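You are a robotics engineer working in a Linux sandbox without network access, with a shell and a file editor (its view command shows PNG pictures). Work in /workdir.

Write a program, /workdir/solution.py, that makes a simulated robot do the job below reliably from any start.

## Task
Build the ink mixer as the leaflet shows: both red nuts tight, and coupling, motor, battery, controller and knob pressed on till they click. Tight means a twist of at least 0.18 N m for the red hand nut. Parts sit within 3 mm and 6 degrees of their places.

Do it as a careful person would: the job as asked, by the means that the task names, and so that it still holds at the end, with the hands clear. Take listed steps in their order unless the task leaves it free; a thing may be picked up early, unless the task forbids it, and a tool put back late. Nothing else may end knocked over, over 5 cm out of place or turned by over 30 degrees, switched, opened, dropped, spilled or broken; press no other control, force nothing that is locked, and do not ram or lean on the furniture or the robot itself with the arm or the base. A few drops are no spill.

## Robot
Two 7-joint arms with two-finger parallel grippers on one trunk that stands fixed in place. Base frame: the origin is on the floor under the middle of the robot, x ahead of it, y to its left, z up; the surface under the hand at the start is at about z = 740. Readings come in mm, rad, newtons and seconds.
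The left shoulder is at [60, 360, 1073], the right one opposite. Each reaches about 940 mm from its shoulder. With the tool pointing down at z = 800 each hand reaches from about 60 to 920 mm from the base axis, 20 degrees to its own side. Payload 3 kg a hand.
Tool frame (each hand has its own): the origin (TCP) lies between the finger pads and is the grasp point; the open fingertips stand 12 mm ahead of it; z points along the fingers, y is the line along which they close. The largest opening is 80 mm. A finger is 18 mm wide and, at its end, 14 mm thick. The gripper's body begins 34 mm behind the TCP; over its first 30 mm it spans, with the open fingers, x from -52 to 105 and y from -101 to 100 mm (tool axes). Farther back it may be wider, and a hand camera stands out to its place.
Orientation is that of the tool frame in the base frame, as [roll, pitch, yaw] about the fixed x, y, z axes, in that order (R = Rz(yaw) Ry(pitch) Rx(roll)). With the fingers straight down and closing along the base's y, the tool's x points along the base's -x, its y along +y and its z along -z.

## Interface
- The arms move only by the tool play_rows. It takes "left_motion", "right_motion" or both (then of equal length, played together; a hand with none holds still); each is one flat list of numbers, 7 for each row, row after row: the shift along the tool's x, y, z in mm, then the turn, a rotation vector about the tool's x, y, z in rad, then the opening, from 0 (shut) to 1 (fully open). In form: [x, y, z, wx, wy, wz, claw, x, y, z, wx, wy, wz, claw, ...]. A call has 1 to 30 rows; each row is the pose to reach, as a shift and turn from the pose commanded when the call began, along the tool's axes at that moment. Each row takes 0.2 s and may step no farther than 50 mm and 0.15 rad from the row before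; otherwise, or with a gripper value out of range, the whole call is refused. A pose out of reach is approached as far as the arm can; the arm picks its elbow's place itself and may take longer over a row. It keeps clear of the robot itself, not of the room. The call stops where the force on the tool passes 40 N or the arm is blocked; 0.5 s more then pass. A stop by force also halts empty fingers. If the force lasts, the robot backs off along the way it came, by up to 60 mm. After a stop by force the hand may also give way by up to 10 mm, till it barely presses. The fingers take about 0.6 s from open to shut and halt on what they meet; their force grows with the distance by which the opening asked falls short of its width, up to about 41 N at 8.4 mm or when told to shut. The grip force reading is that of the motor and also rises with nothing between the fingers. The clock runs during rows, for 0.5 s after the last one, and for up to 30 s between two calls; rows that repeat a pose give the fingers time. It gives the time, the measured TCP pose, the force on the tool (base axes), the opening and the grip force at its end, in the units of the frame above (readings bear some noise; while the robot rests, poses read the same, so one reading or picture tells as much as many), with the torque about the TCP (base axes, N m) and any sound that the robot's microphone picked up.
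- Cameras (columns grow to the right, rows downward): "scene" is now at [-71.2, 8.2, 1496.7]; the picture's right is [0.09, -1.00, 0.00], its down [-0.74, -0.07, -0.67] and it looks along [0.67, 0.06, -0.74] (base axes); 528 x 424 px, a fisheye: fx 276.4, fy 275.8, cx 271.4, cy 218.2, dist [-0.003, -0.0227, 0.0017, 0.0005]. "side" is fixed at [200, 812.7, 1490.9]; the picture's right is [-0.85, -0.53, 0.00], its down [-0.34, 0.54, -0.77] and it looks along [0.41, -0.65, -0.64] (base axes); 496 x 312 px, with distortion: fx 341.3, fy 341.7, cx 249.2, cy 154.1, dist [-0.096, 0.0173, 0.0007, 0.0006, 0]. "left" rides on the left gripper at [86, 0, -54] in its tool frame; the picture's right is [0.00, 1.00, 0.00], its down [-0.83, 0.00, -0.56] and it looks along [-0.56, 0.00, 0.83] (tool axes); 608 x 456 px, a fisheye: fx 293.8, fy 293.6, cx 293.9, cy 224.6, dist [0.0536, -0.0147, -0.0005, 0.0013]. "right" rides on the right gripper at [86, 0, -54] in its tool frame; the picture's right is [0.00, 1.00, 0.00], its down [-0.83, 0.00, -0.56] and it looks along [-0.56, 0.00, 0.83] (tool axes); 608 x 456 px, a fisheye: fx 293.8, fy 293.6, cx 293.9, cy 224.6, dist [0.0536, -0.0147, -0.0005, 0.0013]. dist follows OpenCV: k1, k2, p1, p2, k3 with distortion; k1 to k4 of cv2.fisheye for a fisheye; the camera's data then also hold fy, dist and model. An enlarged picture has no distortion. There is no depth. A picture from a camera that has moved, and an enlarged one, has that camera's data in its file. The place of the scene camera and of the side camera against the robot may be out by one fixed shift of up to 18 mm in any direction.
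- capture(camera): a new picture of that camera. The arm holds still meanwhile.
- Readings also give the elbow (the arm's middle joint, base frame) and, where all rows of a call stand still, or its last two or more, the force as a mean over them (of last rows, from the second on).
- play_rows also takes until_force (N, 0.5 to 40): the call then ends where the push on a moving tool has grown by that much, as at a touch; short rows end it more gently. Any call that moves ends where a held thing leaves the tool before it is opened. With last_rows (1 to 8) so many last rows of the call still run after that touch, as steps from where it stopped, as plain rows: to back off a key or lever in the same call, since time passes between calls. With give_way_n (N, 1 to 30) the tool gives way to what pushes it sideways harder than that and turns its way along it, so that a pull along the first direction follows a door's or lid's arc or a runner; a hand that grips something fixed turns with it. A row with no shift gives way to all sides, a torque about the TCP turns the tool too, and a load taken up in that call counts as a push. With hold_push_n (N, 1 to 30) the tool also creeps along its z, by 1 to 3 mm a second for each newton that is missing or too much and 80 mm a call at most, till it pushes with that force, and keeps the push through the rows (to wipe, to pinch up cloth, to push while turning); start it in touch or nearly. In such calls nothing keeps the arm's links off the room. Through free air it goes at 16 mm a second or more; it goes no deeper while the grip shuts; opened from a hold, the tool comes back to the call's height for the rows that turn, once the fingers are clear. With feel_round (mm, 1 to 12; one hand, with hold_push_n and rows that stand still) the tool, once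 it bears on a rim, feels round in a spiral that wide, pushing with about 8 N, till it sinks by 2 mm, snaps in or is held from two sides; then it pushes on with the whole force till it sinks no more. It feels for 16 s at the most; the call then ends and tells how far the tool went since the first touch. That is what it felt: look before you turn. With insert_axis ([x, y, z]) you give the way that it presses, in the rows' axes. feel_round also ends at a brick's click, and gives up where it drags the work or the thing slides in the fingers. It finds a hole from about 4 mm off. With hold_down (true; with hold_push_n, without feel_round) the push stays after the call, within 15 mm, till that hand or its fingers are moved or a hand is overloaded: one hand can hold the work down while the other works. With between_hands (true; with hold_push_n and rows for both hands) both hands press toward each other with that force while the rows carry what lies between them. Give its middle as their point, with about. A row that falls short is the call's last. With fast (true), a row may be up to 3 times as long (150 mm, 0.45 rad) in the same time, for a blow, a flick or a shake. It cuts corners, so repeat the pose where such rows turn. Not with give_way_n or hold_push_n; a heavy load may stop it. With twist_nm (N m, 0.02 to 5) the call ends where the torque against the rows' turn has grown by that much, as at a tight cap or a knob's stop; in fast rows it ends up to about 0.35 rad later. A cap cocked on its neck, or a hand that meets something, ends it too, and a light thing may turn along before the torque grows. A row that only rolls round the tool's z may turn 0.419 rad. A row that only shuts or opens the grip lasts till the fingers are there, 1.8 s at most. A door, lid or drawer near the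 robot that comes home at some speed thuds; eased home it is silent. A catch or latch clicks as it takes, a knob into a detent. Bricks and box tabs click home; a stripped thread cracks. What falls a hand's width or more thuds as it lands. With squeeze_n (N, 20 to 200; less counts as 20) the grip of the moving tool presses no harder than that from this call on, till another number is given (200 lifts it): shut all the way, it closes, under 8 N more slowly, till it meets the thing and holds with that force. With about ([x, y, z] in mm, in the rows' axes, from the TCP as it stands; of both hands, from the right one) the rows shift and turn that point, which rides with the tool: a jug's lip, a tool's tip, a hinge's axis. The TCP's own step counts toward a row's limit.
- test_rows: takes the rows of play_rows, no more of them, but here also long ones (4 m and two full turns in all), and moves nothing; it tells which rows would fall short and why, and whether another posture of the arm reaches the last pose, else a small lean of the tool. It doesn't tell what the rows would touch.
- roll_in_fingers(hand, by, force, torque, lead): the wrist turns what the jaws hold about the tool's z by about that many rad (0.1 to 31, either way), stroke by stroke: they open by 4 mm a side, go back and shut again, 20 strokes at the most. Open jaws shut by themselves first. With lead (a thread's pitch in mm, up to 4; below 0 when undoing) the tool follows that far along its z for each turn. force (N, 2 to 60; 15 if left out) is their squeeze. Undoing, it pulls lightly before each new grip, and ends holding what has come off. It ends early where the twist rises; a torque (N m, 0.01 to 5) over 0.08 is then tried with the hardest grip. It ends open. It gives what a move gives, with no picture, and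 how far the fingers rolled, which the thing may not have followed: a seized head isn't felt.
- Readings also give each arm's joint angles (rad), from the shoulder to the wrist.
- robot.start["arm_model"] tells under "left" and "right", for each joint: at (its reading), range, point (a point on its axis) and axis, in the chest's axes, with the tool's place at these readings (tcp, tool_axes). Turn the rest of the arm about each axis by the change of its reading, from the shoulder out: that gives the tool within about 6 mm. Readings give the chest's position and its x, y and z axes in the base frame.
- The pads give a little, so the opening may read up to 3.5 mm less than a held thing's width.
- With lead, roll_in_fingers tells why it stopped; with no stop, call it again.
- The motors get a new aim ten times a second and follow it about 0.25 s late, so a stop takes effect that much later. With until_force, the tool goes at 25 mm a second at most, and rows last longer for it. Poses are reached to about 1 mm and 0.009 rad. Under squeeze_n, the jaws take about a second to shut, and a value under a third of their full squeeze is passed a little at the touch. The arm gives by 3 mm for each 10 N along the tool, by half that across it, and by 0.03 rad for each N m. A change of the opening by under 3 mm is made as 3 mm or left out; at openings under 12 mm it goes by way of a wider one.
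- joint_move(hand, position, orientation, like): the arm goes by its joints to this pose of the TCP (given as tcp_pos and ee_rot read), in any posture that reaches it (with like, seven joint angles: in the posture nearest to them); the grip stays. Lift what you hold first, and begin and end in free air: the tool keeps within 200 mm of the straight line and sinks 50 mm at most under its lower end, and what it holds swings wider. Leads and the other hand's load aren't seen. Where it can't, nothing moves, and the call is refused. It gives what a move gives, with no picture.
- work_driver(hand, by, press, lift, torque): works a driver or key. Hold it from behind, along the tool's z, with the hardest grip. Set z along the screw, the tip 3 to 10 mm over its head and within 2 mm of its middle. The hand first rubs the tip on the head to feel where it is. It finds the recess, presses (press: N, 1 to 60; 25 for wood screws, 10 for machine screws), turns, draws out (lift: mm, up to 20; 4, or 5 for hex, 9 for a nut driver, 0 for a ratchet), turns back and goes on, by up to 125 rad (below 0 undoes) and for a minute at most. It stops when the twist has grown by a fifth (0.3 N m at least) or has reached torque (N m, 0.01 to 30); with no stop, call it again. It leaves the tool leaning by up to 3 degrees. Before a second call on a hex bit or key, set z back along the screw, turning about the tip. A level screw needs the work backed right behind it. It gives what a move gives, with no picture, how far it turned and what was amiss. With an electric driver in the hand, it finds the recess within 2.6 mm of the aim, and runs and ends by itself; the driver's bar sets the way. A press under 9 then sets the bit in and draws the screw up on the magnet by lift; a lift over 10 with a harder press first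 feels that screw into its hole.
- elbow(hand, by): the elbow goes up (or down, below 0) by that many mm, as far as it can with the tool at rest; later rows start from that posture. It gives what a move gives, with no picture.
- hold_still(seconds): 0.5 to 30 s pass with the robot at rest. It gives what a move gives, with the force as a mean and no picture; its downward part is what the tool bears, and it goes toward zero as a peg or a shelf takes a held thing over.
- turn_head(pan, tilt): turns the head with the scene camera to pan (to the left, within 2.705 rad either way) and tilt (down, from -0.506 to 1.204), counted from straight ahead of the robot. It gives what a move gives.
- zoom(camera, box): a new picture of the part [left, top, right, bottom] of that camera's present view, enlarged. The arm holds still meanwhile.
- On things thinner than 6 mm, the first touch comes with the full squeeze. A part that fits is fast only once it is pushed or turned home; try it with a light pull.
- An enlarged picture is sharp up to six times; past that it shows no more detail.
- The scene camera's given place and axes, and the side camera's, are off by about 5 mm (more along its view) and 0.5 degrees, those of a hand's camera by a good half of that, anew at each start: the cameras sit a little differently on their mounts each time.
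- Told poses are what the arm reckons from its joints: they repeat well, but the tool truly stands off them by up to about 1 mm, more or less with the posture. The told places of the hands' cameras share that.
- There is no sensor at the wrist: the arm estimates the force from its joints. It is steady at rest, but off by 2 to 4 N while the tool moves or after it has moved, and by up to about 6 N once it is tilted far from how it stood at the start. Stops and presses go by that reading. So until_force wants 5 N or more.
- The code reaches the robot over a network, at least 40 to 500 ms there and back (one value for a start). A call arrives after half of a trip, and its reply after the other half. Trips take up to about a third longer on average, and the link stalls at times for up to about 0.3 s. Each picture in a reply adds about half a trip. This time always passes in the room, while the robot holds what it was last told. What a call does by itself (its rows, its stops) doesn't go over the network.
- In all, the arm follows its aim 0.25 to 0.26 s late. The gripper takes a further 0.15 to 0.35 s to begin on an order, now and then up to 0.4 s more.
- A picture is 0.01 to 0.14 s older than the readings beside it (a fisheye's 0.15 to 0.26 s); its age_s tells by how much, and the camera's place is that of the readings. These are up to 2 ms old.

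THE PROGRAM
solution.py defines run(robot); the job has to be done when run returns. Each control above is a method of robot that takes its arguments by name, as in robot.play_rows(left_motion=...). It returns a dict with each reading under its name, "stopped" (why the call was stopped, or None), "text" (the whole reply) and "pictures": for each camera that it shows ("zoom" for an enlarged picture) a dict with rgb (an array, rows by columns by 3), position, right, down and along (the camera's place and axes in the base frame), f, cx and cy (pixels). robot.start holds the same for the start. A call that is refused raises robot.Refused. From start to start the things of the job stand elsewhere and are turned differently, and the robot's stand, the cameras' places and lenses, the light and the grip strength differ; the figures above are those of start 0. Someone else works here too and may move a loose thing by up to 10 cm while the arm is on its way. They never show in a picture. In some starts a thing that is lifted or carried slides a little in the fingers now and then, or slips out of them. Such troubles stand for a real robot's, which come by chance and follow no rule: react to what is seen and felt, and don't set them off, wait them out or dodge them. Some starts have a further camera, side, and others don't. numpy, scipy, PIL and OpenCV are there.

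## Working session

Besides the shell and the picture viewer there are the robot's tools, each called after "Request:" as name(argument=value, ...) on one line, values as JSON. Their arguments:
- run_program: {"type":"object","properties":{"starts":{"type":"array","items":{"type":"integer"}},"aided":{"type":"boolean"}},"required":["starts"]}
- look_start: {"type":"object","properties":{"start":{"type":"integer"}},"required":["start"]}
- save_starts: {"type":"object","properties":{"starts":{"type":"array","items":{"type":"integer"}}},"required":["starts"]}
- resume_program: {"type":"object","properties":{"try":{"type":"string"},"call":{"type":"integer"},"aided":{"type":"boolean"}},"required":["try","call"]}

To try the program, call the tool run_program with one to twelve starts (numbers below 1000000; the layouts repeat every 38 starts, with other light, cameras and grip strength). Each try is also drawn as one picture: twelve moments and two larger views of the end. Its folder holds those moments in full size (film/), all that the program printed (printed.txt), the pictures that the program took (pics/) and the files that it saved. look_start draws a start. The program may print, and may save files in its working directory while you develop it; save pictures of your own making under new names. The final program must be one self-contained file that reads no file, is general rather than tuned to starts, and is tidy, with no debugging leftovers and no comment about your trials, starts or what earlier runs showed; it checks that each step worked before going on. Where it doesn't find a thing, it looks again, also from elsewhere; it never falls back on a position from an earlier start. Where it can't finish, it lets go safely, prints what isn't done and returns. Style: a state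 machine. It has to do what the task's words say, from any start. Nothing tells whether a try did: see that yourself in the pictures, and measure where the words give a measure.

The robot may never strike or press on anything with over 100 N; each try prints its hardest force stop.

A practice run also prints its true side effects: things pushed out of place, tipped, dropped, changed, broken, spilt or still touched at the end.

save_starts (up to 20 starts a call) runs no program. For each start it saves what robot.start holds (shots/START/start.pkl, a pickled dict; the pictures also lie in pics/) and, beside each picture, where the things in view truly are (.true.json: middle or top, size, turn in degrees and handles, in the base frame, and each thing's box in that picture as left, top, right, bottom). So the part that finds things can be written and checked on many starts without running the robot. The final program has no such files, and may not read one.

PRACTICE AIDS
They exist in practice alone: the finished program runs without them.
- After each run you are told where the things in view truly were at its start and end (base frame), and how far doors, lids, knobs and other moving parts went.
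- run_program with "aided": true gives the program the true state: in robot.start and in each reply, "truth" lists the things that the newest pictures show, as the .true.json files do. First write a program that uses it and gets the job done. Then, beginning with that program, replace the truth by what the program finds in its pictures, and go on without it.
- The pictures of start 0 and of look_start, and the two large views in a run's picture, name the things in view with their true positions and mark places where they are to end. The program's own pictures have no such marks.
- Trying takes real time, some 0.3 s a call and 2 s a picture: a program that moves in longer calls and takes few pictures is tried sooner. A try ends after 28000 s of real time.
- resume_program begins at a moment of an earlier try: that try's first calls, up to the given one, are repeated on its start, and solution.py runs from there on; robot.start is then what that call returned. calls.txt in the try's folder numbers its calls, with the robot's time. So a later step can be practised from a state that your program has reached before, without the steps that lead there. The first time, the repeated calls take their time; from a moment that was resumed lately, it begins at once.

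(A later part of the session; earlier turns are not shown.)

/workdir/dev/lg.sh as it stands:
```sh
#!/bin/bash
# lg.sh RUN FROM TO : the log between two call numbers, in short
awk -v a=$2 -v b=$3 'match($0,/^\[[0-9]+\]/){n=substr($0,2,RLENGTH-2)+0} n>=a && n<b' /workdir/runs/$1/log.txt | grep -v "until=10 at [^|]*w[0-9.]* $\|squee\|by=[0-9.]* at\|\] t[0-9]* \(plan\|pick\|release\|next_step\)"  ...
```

Request:
run_program(starts=[170,161,176,181,177,166])

```text
start 170: the program ran to its end; ended at 1717 s after 579 calls; force stops 0; side effects: none; picture: runs/036_start170/film.png
truly, at the start (base frame, mm): mixer stand middle [806.0, 74.0, 801.0], turned -78.0 degrees; mixing beaker middle [808.0, 508.0, 783.0], turned -115.0 degrees; stirring paddle middle [878.0, 363.0, 806.0], turned 39.0 degrees; splash lid middle [846.0, 256.0, 756.0], turned 161.0 degrees; spacer tube middle [816.0, 364.0, 792.0], turned -171.0 degrees; spacer tube middle [719.0, 336.0, 792.0], turned -34.0 degrees; mixer bridge middle [855.0, -200.0, 756.0], turned -90.0 degrees; shaft bush middle [683.0, 417.0, 756.0], turned -141.0 degrees; red hand nut middle [587.0, -91.0, 749.0], turned 49.0 degrees; red hand nut middle [661.0, -335.0, 757.0], turned 3.0 degrees; drive coupling middle [673.0, 541.0, 752.0], turned -175.0 degrees; mixer motor middle [556.0, 194.0, 764.0], turned -161.0 degrees; battery pack middle [839.0, -345.0, 763.0], turned 62.0 degrees; speed controller middle [733.0, -203.0, 763.0], turned 85.0 degrees; speed knob middle [529.0, -192.0, 749.0], turned -158.0 degrees; mixer parts board middle [780.0, 365.0, 752.0], turned -90.0 degrees
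truly, at the end (base frame, mm): mixer stand middle [550.0, 90.0, 801.0], turned -89.0 degrees; mixing beaker middle [550.0, 99.0, 789.0], turned -114.0 degrees; stirring paddle middle [549.0, 99.0, 816.0], turned 32.0 degrees; splash lid middle [551.0, 99.0, 826.0], turned 162.0 degrees; spacer tube middle [551.0, 15.0, 798.0], turned 175.0 degrees; spacer tube middle [548.0, 164.0, 798.0], turned -33.0 degrees; mixer bridge middle [550.0, 90.0, 850.0], turned -89.0 degrees; shaft bush middle [549.0, 99.0, 852.0], turned -134.0 degrees; red hand nut middle [548.0, 165.0, 861.0], turned -43.0 degrees; red hand nut middle [551.0, 15.0, 861.0], turned -1.0 degrees; drive coupling middle [549.0, 99.0, 872.0], turned 46.0 degrees; mixer motor middle [550.0, 100.0, 894.0], turned -38.0 degrees; battery pack middle [606.0, 101.0, 872.0], turned -89.0 degrees; speed controller middle [494.0, 99.0, 868.0], turned 91.0 degrees; speed knob middle [494.0, 99.0, 883.0], turned -154.0 degrees; yellow t-shirt middle [524.0, -633.0, 772.0], its own corners (two of the hem, then the upper outer ends) [[520.0, -554.0, 741.0], [528.0, -626.0, 741.0], [426.0, -682.0, 741.0], [601.0, -578.0, 741.0]], the middle of its top edge [502.0, -717.0, 745.0], 21% lying open

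start 161: the program ran to its end; ended at 2015 s after 590 calls; force stops 0; side effects: none; picture: runs/036_start161/film.png
truly, at the start (base frame, mm): mixer stand middle [766.0, 74.0, 801.0], turned -79.0 degrees; mixing beaker middle [819.0, 490.0, 783.0], turned 37.0 degrees; stirring paddle middle [831.0, 396.0, 806.0], turned 151.0 degrees; splash lid middle [766.0, 271.0, 756.0], turned -135.0 degrees; spacer tube middle [698.0, 443.0, 792.0], turned -124.0 degrees; spacer tube middle [625.0, 332.0, 792.0], turned -177.0 degrees; mixer bridge middle [832.0, -240.0, 756.0], turned 173.0 degrees; shaft bush middle [756.0, 354.0, 756.0], turned 103.0 degrees; red hand nut middle [610.0, -27.0, 749.0], turned 29.0 degrees; red hand nut middle [559.0, -235.0, 757.0], turned 179.0 degrees; drive coupling middle [620.0, 513.0, 757.0], turned 43.0 degrees; mixer motor middle [510.0, 198.0, 764.0], turned 57.0 degrees; battery pack middle [665.0, -129.0, 763.0], turned -131.0 degrees; speed controller middle [755.0, -366.0, 763.0], turned -106.0 degrees; speed knob middle [515.0, -270.0, 749.0], turned 169.0 degrees; mixer parts board middle [727.0, -218.0, 744.0], turned -91.0 degrees
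truly, at the end (base frame, mm): mixer stand middle [634.0, 76.0, 801.0], turned -89.0 degrees; mixing beaker middle [633.0, 86.0, 789.0], turned 40.0 degrees; stirring paddle middle [633.0, 86.0, 816.0], turned 154.0 degrees; splash lid middle [633.0, 87.0, 826.0], turned -87.0 degrees; spacer tube middle [634.0, 1.0, 798.0], turned -123.0 degrees; spacer tube middle [633.0, 150.0, 798.0], turned -179.0 degrees; mixer bridge middle [634.0, 76.0, 850.0], turned -90.0 degrees; shaft bush middle [633.0, 86.0, 852.0], turned 105.0 degrees; red hand nut middle [634.0, 1.0, 861.0], turned 13.0 degrees; red hand nut middle [633.0, 151.0, 861.0], turned -163.0 degrees; drive coupling middle [632.0, 86.0, 872.0], turned 29.0 degrees; mixer motor middle [634.0, 86.0, 894.0], turned 91.0 degrees; battery pack middle [690.0, 86.0, 872.0], turned 91.0 degrees; speed controller middle [578.0, 85.0, 868.0], turned 90.0 degrees; speed knob middle [578.0, 85.0, 883.0], turned 172.0 degrees; yellow t-shirt middle [474.0, -633.0, 772.0], its own corners (two of the hem, then the upper outer ends) [[470.0, -554.0, 741.0], [478.0, -626.0, 741.0], [376.0, -682.0, 741.0], [551.0, -578.0, 741.0]], the middle of its top edge [452.0, -717.0, 745.0], 21% lying open

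start 176: the program ran to its end; ended at 1465 s after 494 calls; force stops 0; side effects: none; picture: runs/036_start176/film.png
truly, at the start (base frame, mm): mixer stand middle [644.0, 64.0, 801.0], turned -175.0 degrees; mixing beaker middle [675.0, 355.0, 783.0], turned -1.0 degrees; stirring paddle middle [567.0, 609.0, 753.0], turned -153.0 degrees; splash lid middle [726.0, 271.0, 756.0], turned -167.0 degrees; spacer tube middle [759.0, 368.0, 792.0], turned 50.0 degrees; spacer tube middle [719.0, 497.0, 792.0], turned 51.0 degrees; mixer bridge middle [755.0, -200.0, 756.0], turned -90.0 degrees; shaft bush middle [694.0, 433.0, 756.0], turned 53.0 degrees; red hand nut middle [459.0, -120.0, 749.0], turned -119.0 degrees; red hand nut middle [432.0, -240.0, 749.0], turned -35.0 degrees; drive coupling middle [474.0, 357.0, 749.0], turned -101.0 degrees; mixer motor middle [570.0, 224.0, 772.0], turned 78.0 degrees; battery pack middle [679.0, -356.0, 763.0], turned -145.0 degrees; speed controller middle [625.0, -155.0, 763.0], turned -90.0 degrees; speed knob middle [542.0, -365.0, 757.0], turned -169.0 degrees; mixer parts board middle [680.0, -225.0, 744.0], turned -90.0 degrees
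truly, at the end (base frame, mm): mixer stand middle [611.0, 40.0, 801.0], turned -178.0 degrees; mixing beaker middle [621.0, 40.0, 789.0], turned 2.0 degrees; stirring paddle middle [621.0, 40.0, 816.0], turned 2.0 degrees; splash lid middle [621.0, 40.0, 826.0], turned -165.0 degrees; spacer tube middle [536.0, 37.0, 798.0], turned 51.0 degrees; spacer tube middle [686.0, 43.0, 798.0], turned 53.0 degrees; mixer bridge middle [611.0, 40.0, 850.0], turned -178.0 degrees; shaft bush middle [621.0, 40.0, 852.0], turned 58.0 degrees; red hand nut middle [686.0, 43.0, 861.0], turned -130.0 degrees; red hand nut middle [536.0, 37.0, 861.0], turned -75.0 degrees; drive coupling middle [621.0, 40.0, 872.0], turned -103.0 degrees; mixer motor middle [620.0, 40.0, 894.0], turned 85.0 degrees; battery pack middle [622.0, -16.0, 872.0], turned -178.0 degrees; speed controller middle [619.0, 96.0, 868.0], turned 2.0 degrees; speed knob middle [619.0, 96.0, 883.0], turned -168.0 degrees; yellow t-shirt middle [425.0, -633.0, 772.0], its own corners (two of the hem, then the upper outer ends) [[420.0, -554.0, 741.0], [429.0, -626.0, 741.0], [326.0, -682.0, 741.0], [501.0, -578.0, 741.0]], the middle of its top edge [402.0, -717.0, 745.0], 21% lying open

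start 181: the program ran to its end; ended at 1724 s after 600 calls; force stops 0; side effects: none; picture: runs/036_start181/film.png
truly, at the start (base frame, mm): mixer stand middle [748.0, 171.0, 801.0], turned 159.0 degrees; mixing beaker middle [830.0, 550.0, 783.0], turned -90.0 degrees; stirring paddle middle [795.0, 453.0, 806.0], turned 113.0 degrees; splash lid middle [779.0, 361.0, 756.0], turned 132.0 degrees; spacer tube middle [670.0, 563.0, 792.0], turned -160.0 degrees; spacer tube middle [687.0, 465.0, 792.0], turned -61.0 degrees; mixer bridge middle [805.0, -100.0, 756.0], turned -90.0 degrees; shaft bush middle [746.0, 612.0, 756.0], turned 72.0 degrees; red hand nut middle [569.0, 43.0, 754.0], turned 180.0 degrees; red hand nut middle [411.0, -78.0, 749.0], turned 134.0 degrees; drive coupling middle [494.0, 453.0, 749.0], turned -15.0 degrees; mixer motor middle [508.0, 294.0, 764.0], turned -175.0 degrees; battery pack middle [749.0, -289.0, 760.0], turned -173.0 degrees; speed controller middle [681.0, -116.0, 763.0], turned 133.0 degrees; speed knob middle [571.0, -268.0, 757.0], turned 31.0 degrees; mixer parts board middle [730.0, -125.0, 744.0], turned -90.0 degrees
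truly, at the end (base frame, mm): mixer stand middle [534.0, 194.0, 801.0], turned 165.0 degrees; mixing beaker middle [544.0, 192.0, 789.0], turned -89.0 degrees; stirring paddle middle [543.0, 191.0, 816.0], turned 123.0 degrees; splash lid middle [544.0, 191.0, 826.0], turned 133.0 degrees; spacer tube middle [461.0, 214.0, 798.0], turned -161.0 degrees; spacer tube middle [606.0, 175.0, 798.0], turned -60.0 degrees; mixer bridge middle [534.0, 194.0, 850.0], turned 165.0 degrees; shaft bush middle [543.0, 192.0, 852.0], turned 71.0 degrees; red hand nut middle [462.0, 213.0, 861.0], turned 134.0 degrees; red hand nut middle [607.0, 175.0, 861.0], turned 151.0 degrees; drive coupling middle [543.0, 191.0, 872.0], turned -12.0 degrees; mixer motor middle [543.0, 192.0, 894.0], turned 5.0 degrees; battery pack middle [529.0, 137.0, 872.0], turned 166.0 degrees; speed controller middle [557.0, 246.0, 868.0], turned -15.0 degrees; speed knob middle [557.0, 246.0, 883.0], turned 1.0 degrees; yellow t-shirt middle [475.0, -533.0, 772.0], its own corners (two of the hem, then the upper outer ends) [[470.0, -454.0, 741.0], [479.0, -526.0, 741.0], [376.0, -582.0, 741.0], [551.0, -478.0, 741.0]], the middle of its top edge [452.0, -617.0, 745.0], 21% lying open

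start 177: the program ran to its end; ended at 1936 s after 592 calls; force stops 0; side effects: none; picture: runs/036_start177/film.png
truly, at the start (base frame, mm): mixer stand middle [774.0, 141.0, 801.0], turned 178.0 degrees; mixing beaker middle [757.0, 637.0, 779.0], turned 127.0 degrees; stirring paddle middle [747.0, 531.0, 806.0], turned 108.0 degrees; splash lid middle [856.0, 340.0, 756.0], turned -128.0 degrees; spacer tube middle [833.0, 545.0, 792.0], turned -148.0 degrees; spacer tube middle [747.0, 455.0, 792.0], turned 85.0 degrees; mixer bridge middle [850.0, -92.0, 756.0], turned -91.0 degrees; shaft bush middle [883.0, 593.0, 756.0], turned 52.0 degrees; red hand nut middle [643.0, 28.0, 757.0], turned 59.0 degrees; red hand nut middle [681.0, -123.0, 757.0], turned 124.0 degrees; drive coupling middle [614.0, 566.0, 757.0], turned 130.0 degrees; mixer motor middle [673.0, 345.0, 772.0], turned 87.0 degrees; battery pack middle [795.0, -275.0, 761.0], turned -43.0 degrees; speed controller middle [737.0, -128.0, 763.0], turned -63.0 degrees; speed knob middle [630.0, -274.0, 753.0], turned 64.0 degrees; mixer parts board middle [775.0, -116.0, 744.0], turned -91.0 degrees
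truly, at the end (base frame, mm): mixer stand middle [528.0, 136.0, 801.0], turned -172.0 degrees; mixing beaker middle [538.0, 137.0, 789.0], turned 45.0 degrees; stirring paddle middle [537.0, 136.0, 816.0], turned 114.0 degrees; splash lid middle [538.0, 137.0, 826.0], turned -135.0 degrees; spacer tube middle [454.0, 125.0, 798.0], turned -155.0 degrees; spacer tube middle [602.0, 146.0, 798.0], turned 78.0 degrees; mixer bridge middle [527.0, 136.0, 850.0], turned -172.0 degrees; shaft bush middle [537.0, 136.0, 852.0], turned -156.0 degrees; red hand nut middle [453.0, 125.0, 861.0], turned 47.0 degrees; red hand nut middle [602.0, 146.0, 861.0], turned 114.0 degrees; mixer motor middle [537.0, 137.0, 894.0], turned -96.0 degrees; battery pack middle [545.0, 81.0, 872.0], turned 8.0 degrees; speed controller middle [529.0, 193.0, 868.0], turned -172.0 degrees; speed knob middle [529.0, 193.0, 883.0], turned 80.0 degrees; yellow t-shirt middle [524.0, -533.0, 772.0], its own corners (two of the hem, then the upper outer ends) [[520.0, -454.0, 741.0], [528.0, -526.0, 741.0], [426.0, -582.0, 741.0], [601.0, -478.0, 741.0]], the middle of its top edge [502.0, -617.0, 745.0], 21% lying open; sticker roll middle [725.0, -602.0, 757.0], turned -90.0 degrees

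start 166: the program ran to its end; ended at 2221 s after 643 calls; force stops 0; side effects: none; picture: runs/036_start166/film.png
truly, at the start (base frame, mm): mixer stand middle [710.0, 79.0, 801.0], turned -94.0 degrees; mixing beaker middle [863.0, 424.0, 783.0], turned 0.0 degrees; stirring paddle middle [778.0, 634.0, 757.0], turned -3.0 degrees; splash lid middle [909.0, 347.0, 756.0], turned -1.0 degrees; spacer tube middle [765.0, 408.0, 792.0], turned 168.0 degrees; spacer tube middle [750.0, 360.0, 792.0], turned 118.0 degrees; mixer bridge middle [849.0, -207.0, 756.0], turned -92.0 degrees; shaft bush middle [670.0, 455.0, 756.0], turned -90.0 degrees; red hand nut middle [649.0, -147.0, 757.0], turned -117.0 degrees; red hand nut middle [621.0, -329.0, 757.0], turned -109.0 degrees; drive coupling middle [662.0, 539.0, 752.0], turned 173.0 degrees; mixer motor middle [708.0, 291.0, 772.0], turned -134.0 degrees; battery pack middle [774.0, -341.0, 763.0], turned 18.0 degrees; speed controller middle [716.0, -107.0, 763.0], turned 13.0 degrees; speed knob middle [673.0, -281.0, 757.0], turned 81.0 degrees; mixer parts board middle [780.0, 365.0, 752.0], turned -90.0 degrees
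truly, at the end (base frame, mm): mixer stand middle [600.0, 73.0, 801.0], turned -96.0 degrees; mixing beaker middle [603.0, 82.0, 789.0], turned -37.0 degrees; stirring paddle middle [602.0, 82.0, 816.0], turned 40.0 degrees; splash lid middle [602.0, 82.0, 826.0], turned -8.0 degrees; spacer tube middle [592.0, -2.0, 798.0], turned 171.0 degrees; spacer tube middle [609.0, 148.0, 798.0], turned 112.0 degrees; mixer bridge middle [601.0, 73.0, 850.0], turned -96.0 degrees; shaft bush middle [602.0, 82.0, 852.0], turned -96.0 degrees; red hand nut middle [608.0, 148.0, 861.0], turned -118.0 degrees; red hand nut middle [592.0, -1.0, 861.0], turned -114.0 degrees; drive coupling middle [602.0, 82.0, 872.0], turned 98.0 degrees; mixer motor middle [602.0, 83.0, 894.0], turned -126.0 degrees; battery pack middle [657.0, 76.0, 872.0], turned -97.0 degrees; speed controller middle [546.0, 89.0, 868.0], turned -96.0 degrees; speed knob middle [546.0, 89.0, 883.0], turned 86.0 degrees; yellow t-shirt middle [525.0, -633.0, 772.0], its own corners (two of the hem, then the upper outer ends) [[520.0, -554.0, 741.0], [529.0, -626.0, 741.0], [426.0, -682.0, 741.0], [601.0, -578.0, 741.0]], the middle of its top edge [502.0, -717.0, 745.0], 21% lying open
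```

```bash
cd /workdir; python3 dev/sum.py 036; grep -n -A14 "carry coupling" runs/036_start177/log.txt | cut -c1-200
```

```text
036_start161 t2005 nut@28 S DRAW_STAND@48 UNTWIST beak@91 f padd@127 SLIP short370 PUT_BACK@139 DROPPED@139 SEARCH@139 lid@169 spac@192 brid@237 slid4/119 bush@261 SLIP PUT_BACK@276 DROPPED@276 SEARCH@276 nut@308 f f coup@373 f moto@398 S batt@441 S UNTWIST f cont@494 SLIP heard:thud short193 PUT_BACK@512 DROPPED@512 SEARCH@512 knob@556 FINISH@588 
036_start166 t2211 DRAW_STAND@27 beak@69 padd@100 S slid3/109 lid@141 spac@166 SLIP heard:thud short311 PUT_BACK@201 DROPPED@201 SEARCH@201 brid@233 f bush@260 nut@284 f trackFalse trackFalse trackFalse tuneFalse UNSCREW@377 f f coup@427 S moto@474 S batt@519 S UNTWIST f cont@569 knob@605 f FINISH@641 
036_start170 t1712 moto@27 UNTWIST S REACH UNTWIST REFUSED UNTWIST short388 PUT_BACK@47 S DRAW_STAND@79 beak@137 padd@170 lid@194 spac@219 f brid@269 bush@293 nut@318 f f coup@378 S f moto@421 batt@446 S S f cont@513 knob@542 f FINISH@578 
036_start176 t1456 DRAW_STAND@27 beak@62 padd@95 S lid@136 spac@160 brid@205 bush@229 nut@252 f f coup@315 moto@340 S batt@382 S cont@428 knob@458 FINISH@492 
036_start177 t1931 DRAW_STAND@28 beak@83 f padd@119 lid@140 spac@164 brid@209 bush@234 S nut@276 f trackFalse trackFalse trackFalse f coup@367 f moto@393 SEARCH@398 S batt@451 S REACH UNTWIST cont@499 S knob@559 FINISH@591 
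036_start181 t1720 moto@27 UNTWIST S REACH DRAW_STAND@52 REACH UNTWIST UNTWIST UNTWIST beak@110 padd@140 lid@162 spac@186 f brid@233 bush@256 nut@280 f S S f BAD@391 coup@397 moto@420 SEARCH@426 S UNTWIST batt@479 S UNTWIST f cont@529 knob@565 FINISH@599 
240:[379] t1381 carry coupling
241-     measure_hold [382] True sh0.90 d[-0.2, -0.3, 0.4] rot[1.0, 16.0, 0.0]
242-     track_mixer [382] True sh0.72 d[-1.4, 0.1, -0.2] rot[3.0, 6.0, -1.0]
243-[382] t1387 insert coupling
244-     #383 l until=10 at [536.8, 138.1, 891.1] F[2.0, 1.0, 1.0] w23.2 
245-     #384 l until=7 at [538.4, 137.8, 886.5] F[1.0, 1.0, 2.0] w23.2 row 2 (left hand): TOUCH
246-     #385 l hold_=10 feel_=4 at [535.4, 137.3, 880.4] F[2.0, 3.0, 2.0] w23.2 the left tool went since the first touch: [-2.7, -0.5, -3.4] | row 3 (left hand): it sank and bears again, or is held f
247-     #386 l until=7 at [535.8, 137.4, 880.4] F[1.0, 3.0, 3.0] w23.2 row 1 (left hand): TOUCH
248-[386] t1401 press coupling
249-     #387 l until=30 at [537.2, 136.2, 874.4] F[1.0, 1.0, 6.0] w23.2 heard: snap | row 21 (left hand): TOUCH
250-[387] t1406 release coupling
251-[389] t1408 check coupling
252-     track_mixer [391, 393] True sh0.62 d[0.3, -0.4, -0.2] rot[-3.0, -5.0, -0.0]
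253-     seat error [0.7, 1.8, 0.0] [536.4, 136.1, 862.3] L0.0 sh0.73 ev97 sc0.52 fast
254-[393] t1420 next_step coupling
```

View /workdir/runs/036_start177/film.png

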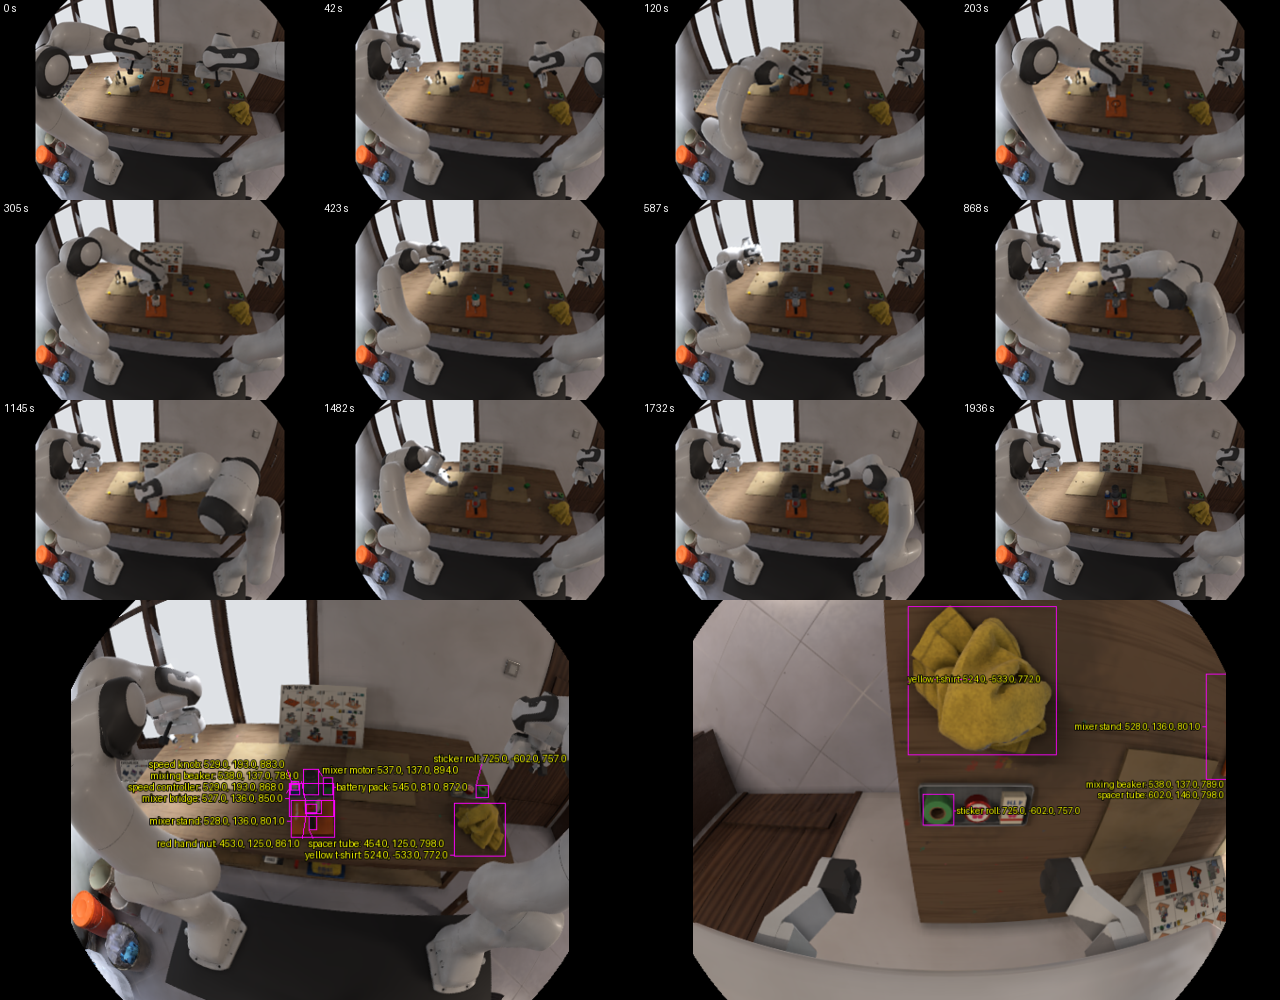

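```bash
cd /workdir && dev/lg.sh 036_start177 276 367 220; echo ------; dev/lg.sh 036_start166 284 427 220; echo -----; dev/lg.sh 036_start181 370 400 220
```

```text
[276] t682 locate nut
recognise [280, 282] [680.5, -123.3, 748.5] L0.0 sh0.78 ev109 sc0.58 rival [680.5, -123.2, 772.6] L179.1 sh0.48 ev29 sc0.36
SEAT right w28 z14 tilt 0->0 lean 0->0 to [606.0, 151.0]
[289] t719 carry nut
measure_hold [292] True sh0.80 d[-1.7, -0.1, 0.8] rot[-0.0, -18.0, -0.0]
track_mixer [292] True sh0.81 d[0.9, 0.3, -0.1] rot[2.0, -0.0, -0.0]
[292] t724 insert nut
#294 r until=7 at [606.8, 150.6, 874.0] F[4.0, 1.0, 1.0] w27.7 row 2: TOUCH
#295 r hold_=10 feel_=4 at [606.8, 150.5, 874.0] F[1.0, 1.0, 1.0] w27.7 went: [0.0, 0.0, 0.0] | row 3: SANK
#296 r until=7 at [606.8, 150.5, 874.0] F[1.0, -0.0, 1.0] w27.7 row 1: TOUCH
[296] t735 screw nut
#297 r by=31 lead=1.25 torqu=0.3 at [606.6, 150.3, 871.0] F[1.0, -0.0, 1.0] w44.0 fingers rolled: 16.93 | strokes: 6
#298 r by=31 lead=1.25 torqu=0.3 at [607.5, 139.9, 869.9] F[1.0, 0.0, -1.0] w65.2 fingers rolled: 15.254 | strokes: 6
#299 r by=31 lead=1.25 torqu=0.3 at [602.6, 146.3, 869.3] F[0.0, 0.0, 0.0] w42.2 fingers rolled: 6.336 | strokes: 5 | stopped: TWIST
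[301] t918 check nut
track_mixer [303, 306] False sh0.37 d[0.0, 0.0, 0.0] rot[0.0, -0.0, -0.0]
seat error [0.0, 0.0, 0.0] None fast
[306] t931 review nut
track_mixer [309, 311, 314] False sh0.38 d[0.0, 0.0, 0.0] rot[0.0, -0.0, -0.0]
track_mixer [309, 311, 314] False sh0.30 d[0.0, 0.0, 0.0] rot[0.0, -0.0, -0.0]
tune [316, 318, 321, 324] True sh0.30 d[-5.6, -2.6, -0.5]
[324] t988 review nut
track_mixer [326, 328, 330] True sh0.63 d[0.3, -0.3, 0.5] rot[-3.0, -3.0, 1.0]
[330] t1003 locate nut
recognise [332, 334] [601.8, 147.1, 852.4] L0.0 sh0.78 ev109 sc0.57 rival [601.6, 147.3, 876.8] L178.7 sh0.47 ev26 sc0.34
[334] t1017 locate nut
recognise [337, 341] [642.1, 28.2, 748.6] L0.0 sh0.77 ev105 sc0.55 rival [639.6, 28.7, 771.4] L165.8 sh0.39 ev-4 sc0.28
SEAT right w28 z14 tilt -0->0 lean 0->0 to [452.0, 126.0]
[350] t1063 carry nut
measure_hold [353] True sh0.79 d[-1.4, 0.2, 0.9] rot[-1.0, -13.0, -0.0]
track_mixer [353] True sh0.77 d[0.6, 0.1, 0.6] rot[4.0, -2.0, -2.0]
[353] t1068 insert nut
#355 r until=7 at [454.0, 125.7, 873.5] F[2.0, 1.0, 1.0] w27.7 row 2: TOUCH
#356 r hold_=10 feel_=4 at [454.0, 125.7, 873.5] F[1.0, -0.0, 1.0] w27.7 went: [0.0, 0.0, 0.0] | row 3: SANK
#357 r until=7 at [454.0, 125.7, 873.5] F[2.0, 0.0, 1.0] w27.7 row 1: TOUCH
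[357] t1078 screw nut
#358 r by=31 lead=1.25 torqu=0.3 at [453.9, 125.4, 871.5] F[-0.0, -1.0, -1.0] w44.0 fingers rolled: 19.373 | strokes: 7
#359 r by=31 lead=1.25 torqu=0.3 at [453.9, 125.4, 868.3] F[0.0, -0.0, -0.0] w44.0 fingers rolled: 15.708 | strokes: 6
#360 r by=31 lead=1.25 torqu=0.3 at [453.1, 125.7, 867.9] F[2.0, -0.0, 1.0] w43.4 fingers rolled: 8.29 | strokes: 7
#361 r by=31 lead=1.25 torqu=0.29 at [454.1, 124.9, 869.9] F[1.0, -1.0, 0.0] w43.3 fingers rolled: 6.021 | strokes: 7 | stopped: TWIST
[363] t1336 check nut
track_mixer [365, 367] True sh0.77 d[0.3, -0.3, -0.7] rot[-3.0, -2.0, 5.0]
seat error [-0.2, 0.7, 0.6] [453.2, 125.1, 852.6] L0.0 sh0.77 ev105 sc0.58 fast
------
[284] t657 locate nut
recognise [289, 293] [648.8, -146.3, 748.7] L0.0 sh0.82 ev119 sc0.61 rival [649.8, -146.9, 772.5] L175.0 sh0.44 ev13 sc0.32
SEAT right w28 z14 tilt 0->0 lean 0->0 to [600.0, 142.0]
[299] t691 carry nut
measure_hold [302] True sh0.78 d[-0.6, 0.2, 1.0] rot[-1.0, 8.0, -0.0]
track_mixer [302] True sh0.79 d[-0.3, -0.3, 0.1] rot[-2.0, -1.0, -2.0]
[302] t696 insert nut
#304 r until=7 at [600.0, 142.5, 873.7] F[1.0, -1.0, 2.0] w27.8 row 2: TOUCH
#305 r hold_=10 feel_=4 at [599.4, 142.5, 873.4] F[7.0, 7.0, 8.0] w27.8 went: [-0.8, 0.1, -0.4]
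#306 r until=7 at [599.4, 142.5, 873.4] F[0.0, -0.0, 2.0] w27.8 row 1: TOUCH
[306] t719 screw nut
#307 r by=31 lead=1.25 torqu=0.3 at [599.2, 141.8, 869.3] F[-2.0, 1.0, -1.0] w44.0 fingers rolled: 18.5 | strokes: 7
#308 r by=31 lead=1.25 torqu=0.3 at [598.9, 141.7, 866.1] F[-1.0, -0.0, 0.0] w43.8 fingers rolled: 15.708 | strokes: 6
#309 r by=31 lead=1.25 torqu=0.3 at [590.2, 158.0, 865.4] F[-1.0, 1.0, 1.0] w0.0 fingers rolled: 3.142 | strokes: 2 | stopped: the grip shut on nothing
[311] t885 check nut
track_mixer [314, 316] False sh0.24 d[0.0, 0.0, 0.0] rot[-0.0, 0.0, -0.0]
seat error [0.0, 0.0, 0.0] None 
[316] t900 review nut
track_mixer [319, 321, 324] False sh0.21 d[0.0, 0.0, 0.0] rot[-0.0, 0.0, -0.0]
track_mixer [319, 321, 324] False sh0.20 d[0.0, 0.0, 0.0] rot[-0.0, 0.0, -0.0]
tune [326, 329, 331, 333] False sh0.16 d[0.0, 0.0, 0.0]
tune [335, 337, 339, 341, 343, 345, 348, 350, 352, 354, 356, 359] True sh0.34 d[6.0, 5.9, -1.2]
[359] t1004 review nut
track_mixer [363, 365, 368] True sh0.58 d[0.4, 0.5, 0.1] rot[3.0, 2.0, 0.0]
[368] t1031 locate nut
recognise [370, 372] [610.8, 146.8, 852.2] L0.0 sh0.62 ev63 sc0.47 rival [611.0, 147.1, 876.1] L177.3 sh0.39 ev-2 sc0.30
SEAT left w28 z14 tilt 0->0 lean 0->0 to [612.0, 147.0]
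[377] t1052 unscrew nut
#378 l by=-31 lead=-1.25 force=40 at [610.6, 147.5, 869.1] F[0.0, 1.0, -1.0] w43.8 fingers rolled: -16.057 | strokes: 6
#379 l by=-31 lead=-1.25 force=40 at [610.2, 147.6, 871.1] F[2.0, 0.0, -1.0] w43.8 fingers rolled: -12.566 | strokes: 5
#380 l by=-31 lead=-1.25 force=40 at [609.3, 148.2, 878.1] F[0.0, 0.0, -2.0] w27.8 fingers rolled: -12.566 | strokes: 5 | stopped: it has come off its thread and is still held
#382 l until=15 at [609.5, 148.7, 898.0] F[1.0, 0.0, -0.0] w27.8 
[382] t1243 carry nut
measure_hold [386] True sh0.81 d[-1.1, 0.6, 0.3] rot[-0.0, 2.0, 0.0]
track_mixer [386] True sh0.71 d[-0.2, -0.5, 0.2] rot[-2.0, 1.0, 4.0]
[386] t1253 insert nut
#388 l until=7 at [610.2, 147.5, 872.5] F[0.0, 1.0, 2.0] w27.8 row 2: TOUCH
#389 l hold_=10 feel_=4 at [609.5, 147.8, 872.3] F[11.0, -3.0, 7.0] w27.8 went: [-0.7, 0.5, -0.4]
#390 l until=7 at [609.5, 147.8, 872.3] F[1.0, 1.0, 1.0] w27.8 row 2: TOUCH
[390] t1275 screw nut
#391 l by=31 lead=1.25 torqu=0.3 at [608.8, 148.6, 867.3] F[1.0, 0.0, -0.0] w43.4 fingers rolled: 18.326 | strokes: 7
#392 l by=31 lead=1.25 torqu=0.3 at [609.1, 148.4, 865.8] F[2.0, 0.0, 0.0] w43.7 fingers rolled: 15.708 | strokes: 6
#393 l by=31 lead=1.25 torqu=0.3 at [608.1, 149.1, 866.2] F[1.0, -0.0, 0.0] w43.2 fingers rolled: 3.63 | strokes: 5 | stopped: TWIST
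[395] t1450 check nut
track_mixer [397, 399] True sh0.62 d[-1.1, 0.8, 0.0] rot[-0.0, 1.0, 16.0]
seat error [-1.2, -1.0, -0.6] [608.2, 149.2, 851.9] L0.0 sh0.58 ev51 sc0.43 fast
[399] t1461 locate nut
recognise [403, 405] [620.6, -328.0, 748.1] L0.0 sh0.68 ev80 sc0.49 rival [620.7, -328.3, 772.0] L178.7 sh0.48 ev28 sc0.35
SEAT right w28 z14 tilt -0->0 lean 0->0 to [594.0, -1.0]
[411] t1489 carry nut
measure_hold [414] True sh0.72 d[-1.1, 0.3, 0.7] rot[-0.0, -5.0, 0.0]
track_mixer [414] True sh0.62 d[-0.7, 0.4, 0.3] rot[0.0, -4.0, -5.0]
[414] t1495 insert nut
#416 r until=7 at [593.0, -1.1, 872.9] F[-2.0, 1.0, 1.0] w27.8 row 2: TOUCH
#417 r hold_=10 feel_=4 at [592.7, -1.0, 872.6] F[-2.0, -2.0, 1.0] w27.8 went: [-0.3, 0.0, -0.2] | row 3: SANK
#418 r until=7 at [592.7, -1.0, 872.6] F[-2.0, -2.0, 1.0] w27.8 row 1: TOUCH
[418] t1514 screw nut
#419 r by=31 lead=1.25 torqu=0.3 at [593.5, -0.8, 869.9] F[-1.0, -2.0, 1.0] w44.0 fingers rolled: 18.85 | strokes: 7
#420 r by=31 lead=1.25 torqu=0.3 at [592.2, -0.5, 867.1] F[-1.0, -1.0, 2.0] w44.0 fingers rolled: 15.708 | strokes: 6
#421 r by=31 lead=1.25 torqu=0.3 at [592.0, -0.5, 866.1] F[-1.0, -1.0, 2.0] w43.8 fingers rolled: 9.495 | strokes: 6 | stopped: TWIST
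[423] t1702 check nut
track_mixer [425, 427] True sh0.67 d[-0.4, -0.4, -0.1] rot[5.0, -2.0, -9.0]
seat error [-0.8, 0.3, 0.8] [591.7, -1.1, 852.8] L0.0 sh0.66 ev74 sc0.49 fast
-----
[373] t1022 carry nut
measure_hold [376] True sh0.84 d[-0.8, -0.1, 0.7] rot[-1.0, 8.0, 0.0]
track_mixer [376] True sh0.77 d[-0.0, -0.1, 0.1] rot[-2.0, 5.0, 2.0]
[376] t1027 insert nut
#378 r until=7 at [462.1, 213.2, 878.0] F[0.0, 1.0, 1.0] w27.8 row 2: TOUCH
#379 r hold_=10 feel_=4 at [463.2, 213.9, 874.8] F[0.0, 0.0, 2.0] w27.8 went: [0.1, -0.2, 0.0] | row 3: SANK
#380 r until=7 at [463.2, 214.0, 874.7] F[1.0, 0.0, 2.0] w27.8 row 1: TOUCH
[380] t1038 screw nut
#381 r by=31 lead=1.25 torqu=0.3 at [462.0, 213.1, 871.7] F[1.0, 1.0, 1.0] w42.9 fingers rolled: 17.628 | strokes: 7
#382 r by=31 lead=1.25 torqu=0.3 at [461.7, 213.3, 868.6] F[0.0, 0.0, 0.0] w44.0 fingers rolled: 15.708 | strokes: 6
#383 r by=31 lead=1.25 torqu=0.3 at [461.9, 213.0, 867.0] F[2.0, -0.0, -0.0] w43.3 fingers rolled: 7.243 | strokes: 5 | stopped: TWIST
[385] t1215 check nut
track_mixer [387, 391] True sh0.78 d[-0.3, -0.6, -0.0] rot[1.0, -1.0, 1.0]
seat error [0.0, 0.0, 0.0] [461.6, 211.7, 854.0] L0.0 sh0.28 ev-33 sc0.21 fast
[391] t1226 locate nut
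recognise [395, 397] [461.7, 213.2, 852.1] L0.0 sh0.73 ev93 sc0.54 rival [461.9, 212.9, 876.3] L178.4 sh0.44 ev13 sc0.33
[397] t1246 locate coupling
recognise [400, 402] [494.7, 452.5, 740.0] L0.0 sh0.88 ev141 sc0.46 rival [495.3, 453.9, 756.5] L174.9 sh0.40 ev-1 sc0.24
```

```bash
cd /workdir && dev/lg.sh 036_start170 20 137 260
```

```text
[27] t59 clear_lane 
[27] t59 locate motor
recognise [32, 34] [596.3, 207.1, 765.6] L90.5 sh0.59 ev244 sc0.41 rival [488.6, 171.5, 766.9] L90.3 sh0.44 ev49 sc0.29
STAGE right w48 z58 tilt 37->-48 lean 91->6 to [518.0, -354.0]
#36 l posit=[540.0, 580.0, 1060.0] orien=[3.141592653589793, 0.0, 3.141592653589793] like=[-0.42974845876734247, -0.046801836041818354, -7.04949071828397e-06, 2.1544812907977486, -4.7696303617244016e-05, 1.033922428449692, -0.4298640738192012] at [540.3, 579.9
[44] t137 set_down motor
#45 r  at [526.9, -200.3, 851.0] F[1.0, -1.0, -1.0] w47.9 right hand out of reach, approached as far as the arm can: row 28 (row 28: joint 5, 7 at its end (1 is at the shoulder); short by 9.0 mm and 0.07 rad)
#46 r posit=[527.4961208855746, -200.09577793329106, 1079.9999999999995] orien=[2.2737495782556336, 0.7847838003048402, 2.806071220854577] like=[-1.6463237581446912, 0.6995181432389961, 1.8344039772812004, 2.3957167215655155, -2.8123400000000003, -0.023, -3.59
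REFUSED joint_move it found no way there; nothing moved
#47 r posit=[540.0, -580.0, 1060.0] orien=[3.141592653589793, 0.0, 3.141592653589793] like=[-0.42972749120771714, -0.04650721668077781, -2.481464070436724e-05, 2.1541844493141853, -3.8654273668741924e-05, 1.0338545183955479, -0.42972524622326436] at [527.8, -2
TRAVEL SHORT right miss 388 to [521.0, -348.0, 825.0] tilt 48 joints [-1.64, 0.7, 1.84, 2.39, -2.84, -0.03, -3.56]
[47] t145 put_back motor
measure_hold [51] True sh0.77 d[-1.1, 0.7, 0.1] rot[4.0, 8.0, -1.0]
#52 r until=8 at [542.4, 190.0, 769.2] F[0.0, -1.0, -1.0] w47.9 
#53 r until=5 at [542.3, 189.7, 763.9] F[3.0, -2.0, -0.0] w47.9 row 6: TOUCH
[55] t161 clear_lane 
[55] t161 locate motor
recognise [60, 62] [598.2, 205.2, 766.0] L90.9 sh0.58 ev228 sc0.40 rival [488.9, 170.9, 759.9] L84.9 sh0.47 ev93 sc0.31
STAGE right w48 z63 tilt 43->-48 lean 91->0 to [520.0, -350.0]
[71] t208 set_down motor
measure_hold [75] True sh0.75 d[-1.4, 0.6, 2.0] rot[10.0, -29.0, -3.0]
#76 r until=8 at [521.7, -350.6, 808.1] F[-0.0, -0.0, -0.0] w47.3 
#77 r until=5 at [522.1, -350.5, 804.2] F[0.0, 2.0, -2.0] w47.3 row 5: TOUCH
[79] t222 clear_lane 
[79] t222 draw_stand 
track_mixer [84] True sh0.83 d[0.7, -0.0, 0.3] rot[1.0, 1.0, -0.0]
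track_mixer [117] True sh0.84 d[-1.8, 0.7, 0.1] rot[0.0, 0.0, -187.0]
[117] t289 tune_cameras 
tune [121, 125, 128] True sh0.77 d[-0.8, -0.7, -0.0]
tune [132, 134, 137] True sh0.78 d[-0.2, 0.4, 0.0]
mounts [([2.4, 1.4, 4.3], [-3.0, 2.0, 2.0]), ([-1.6, -0.9, -12.3], [2.0, 2.0, 8.0])] stand [551.7, 90.3, 740.3]
```

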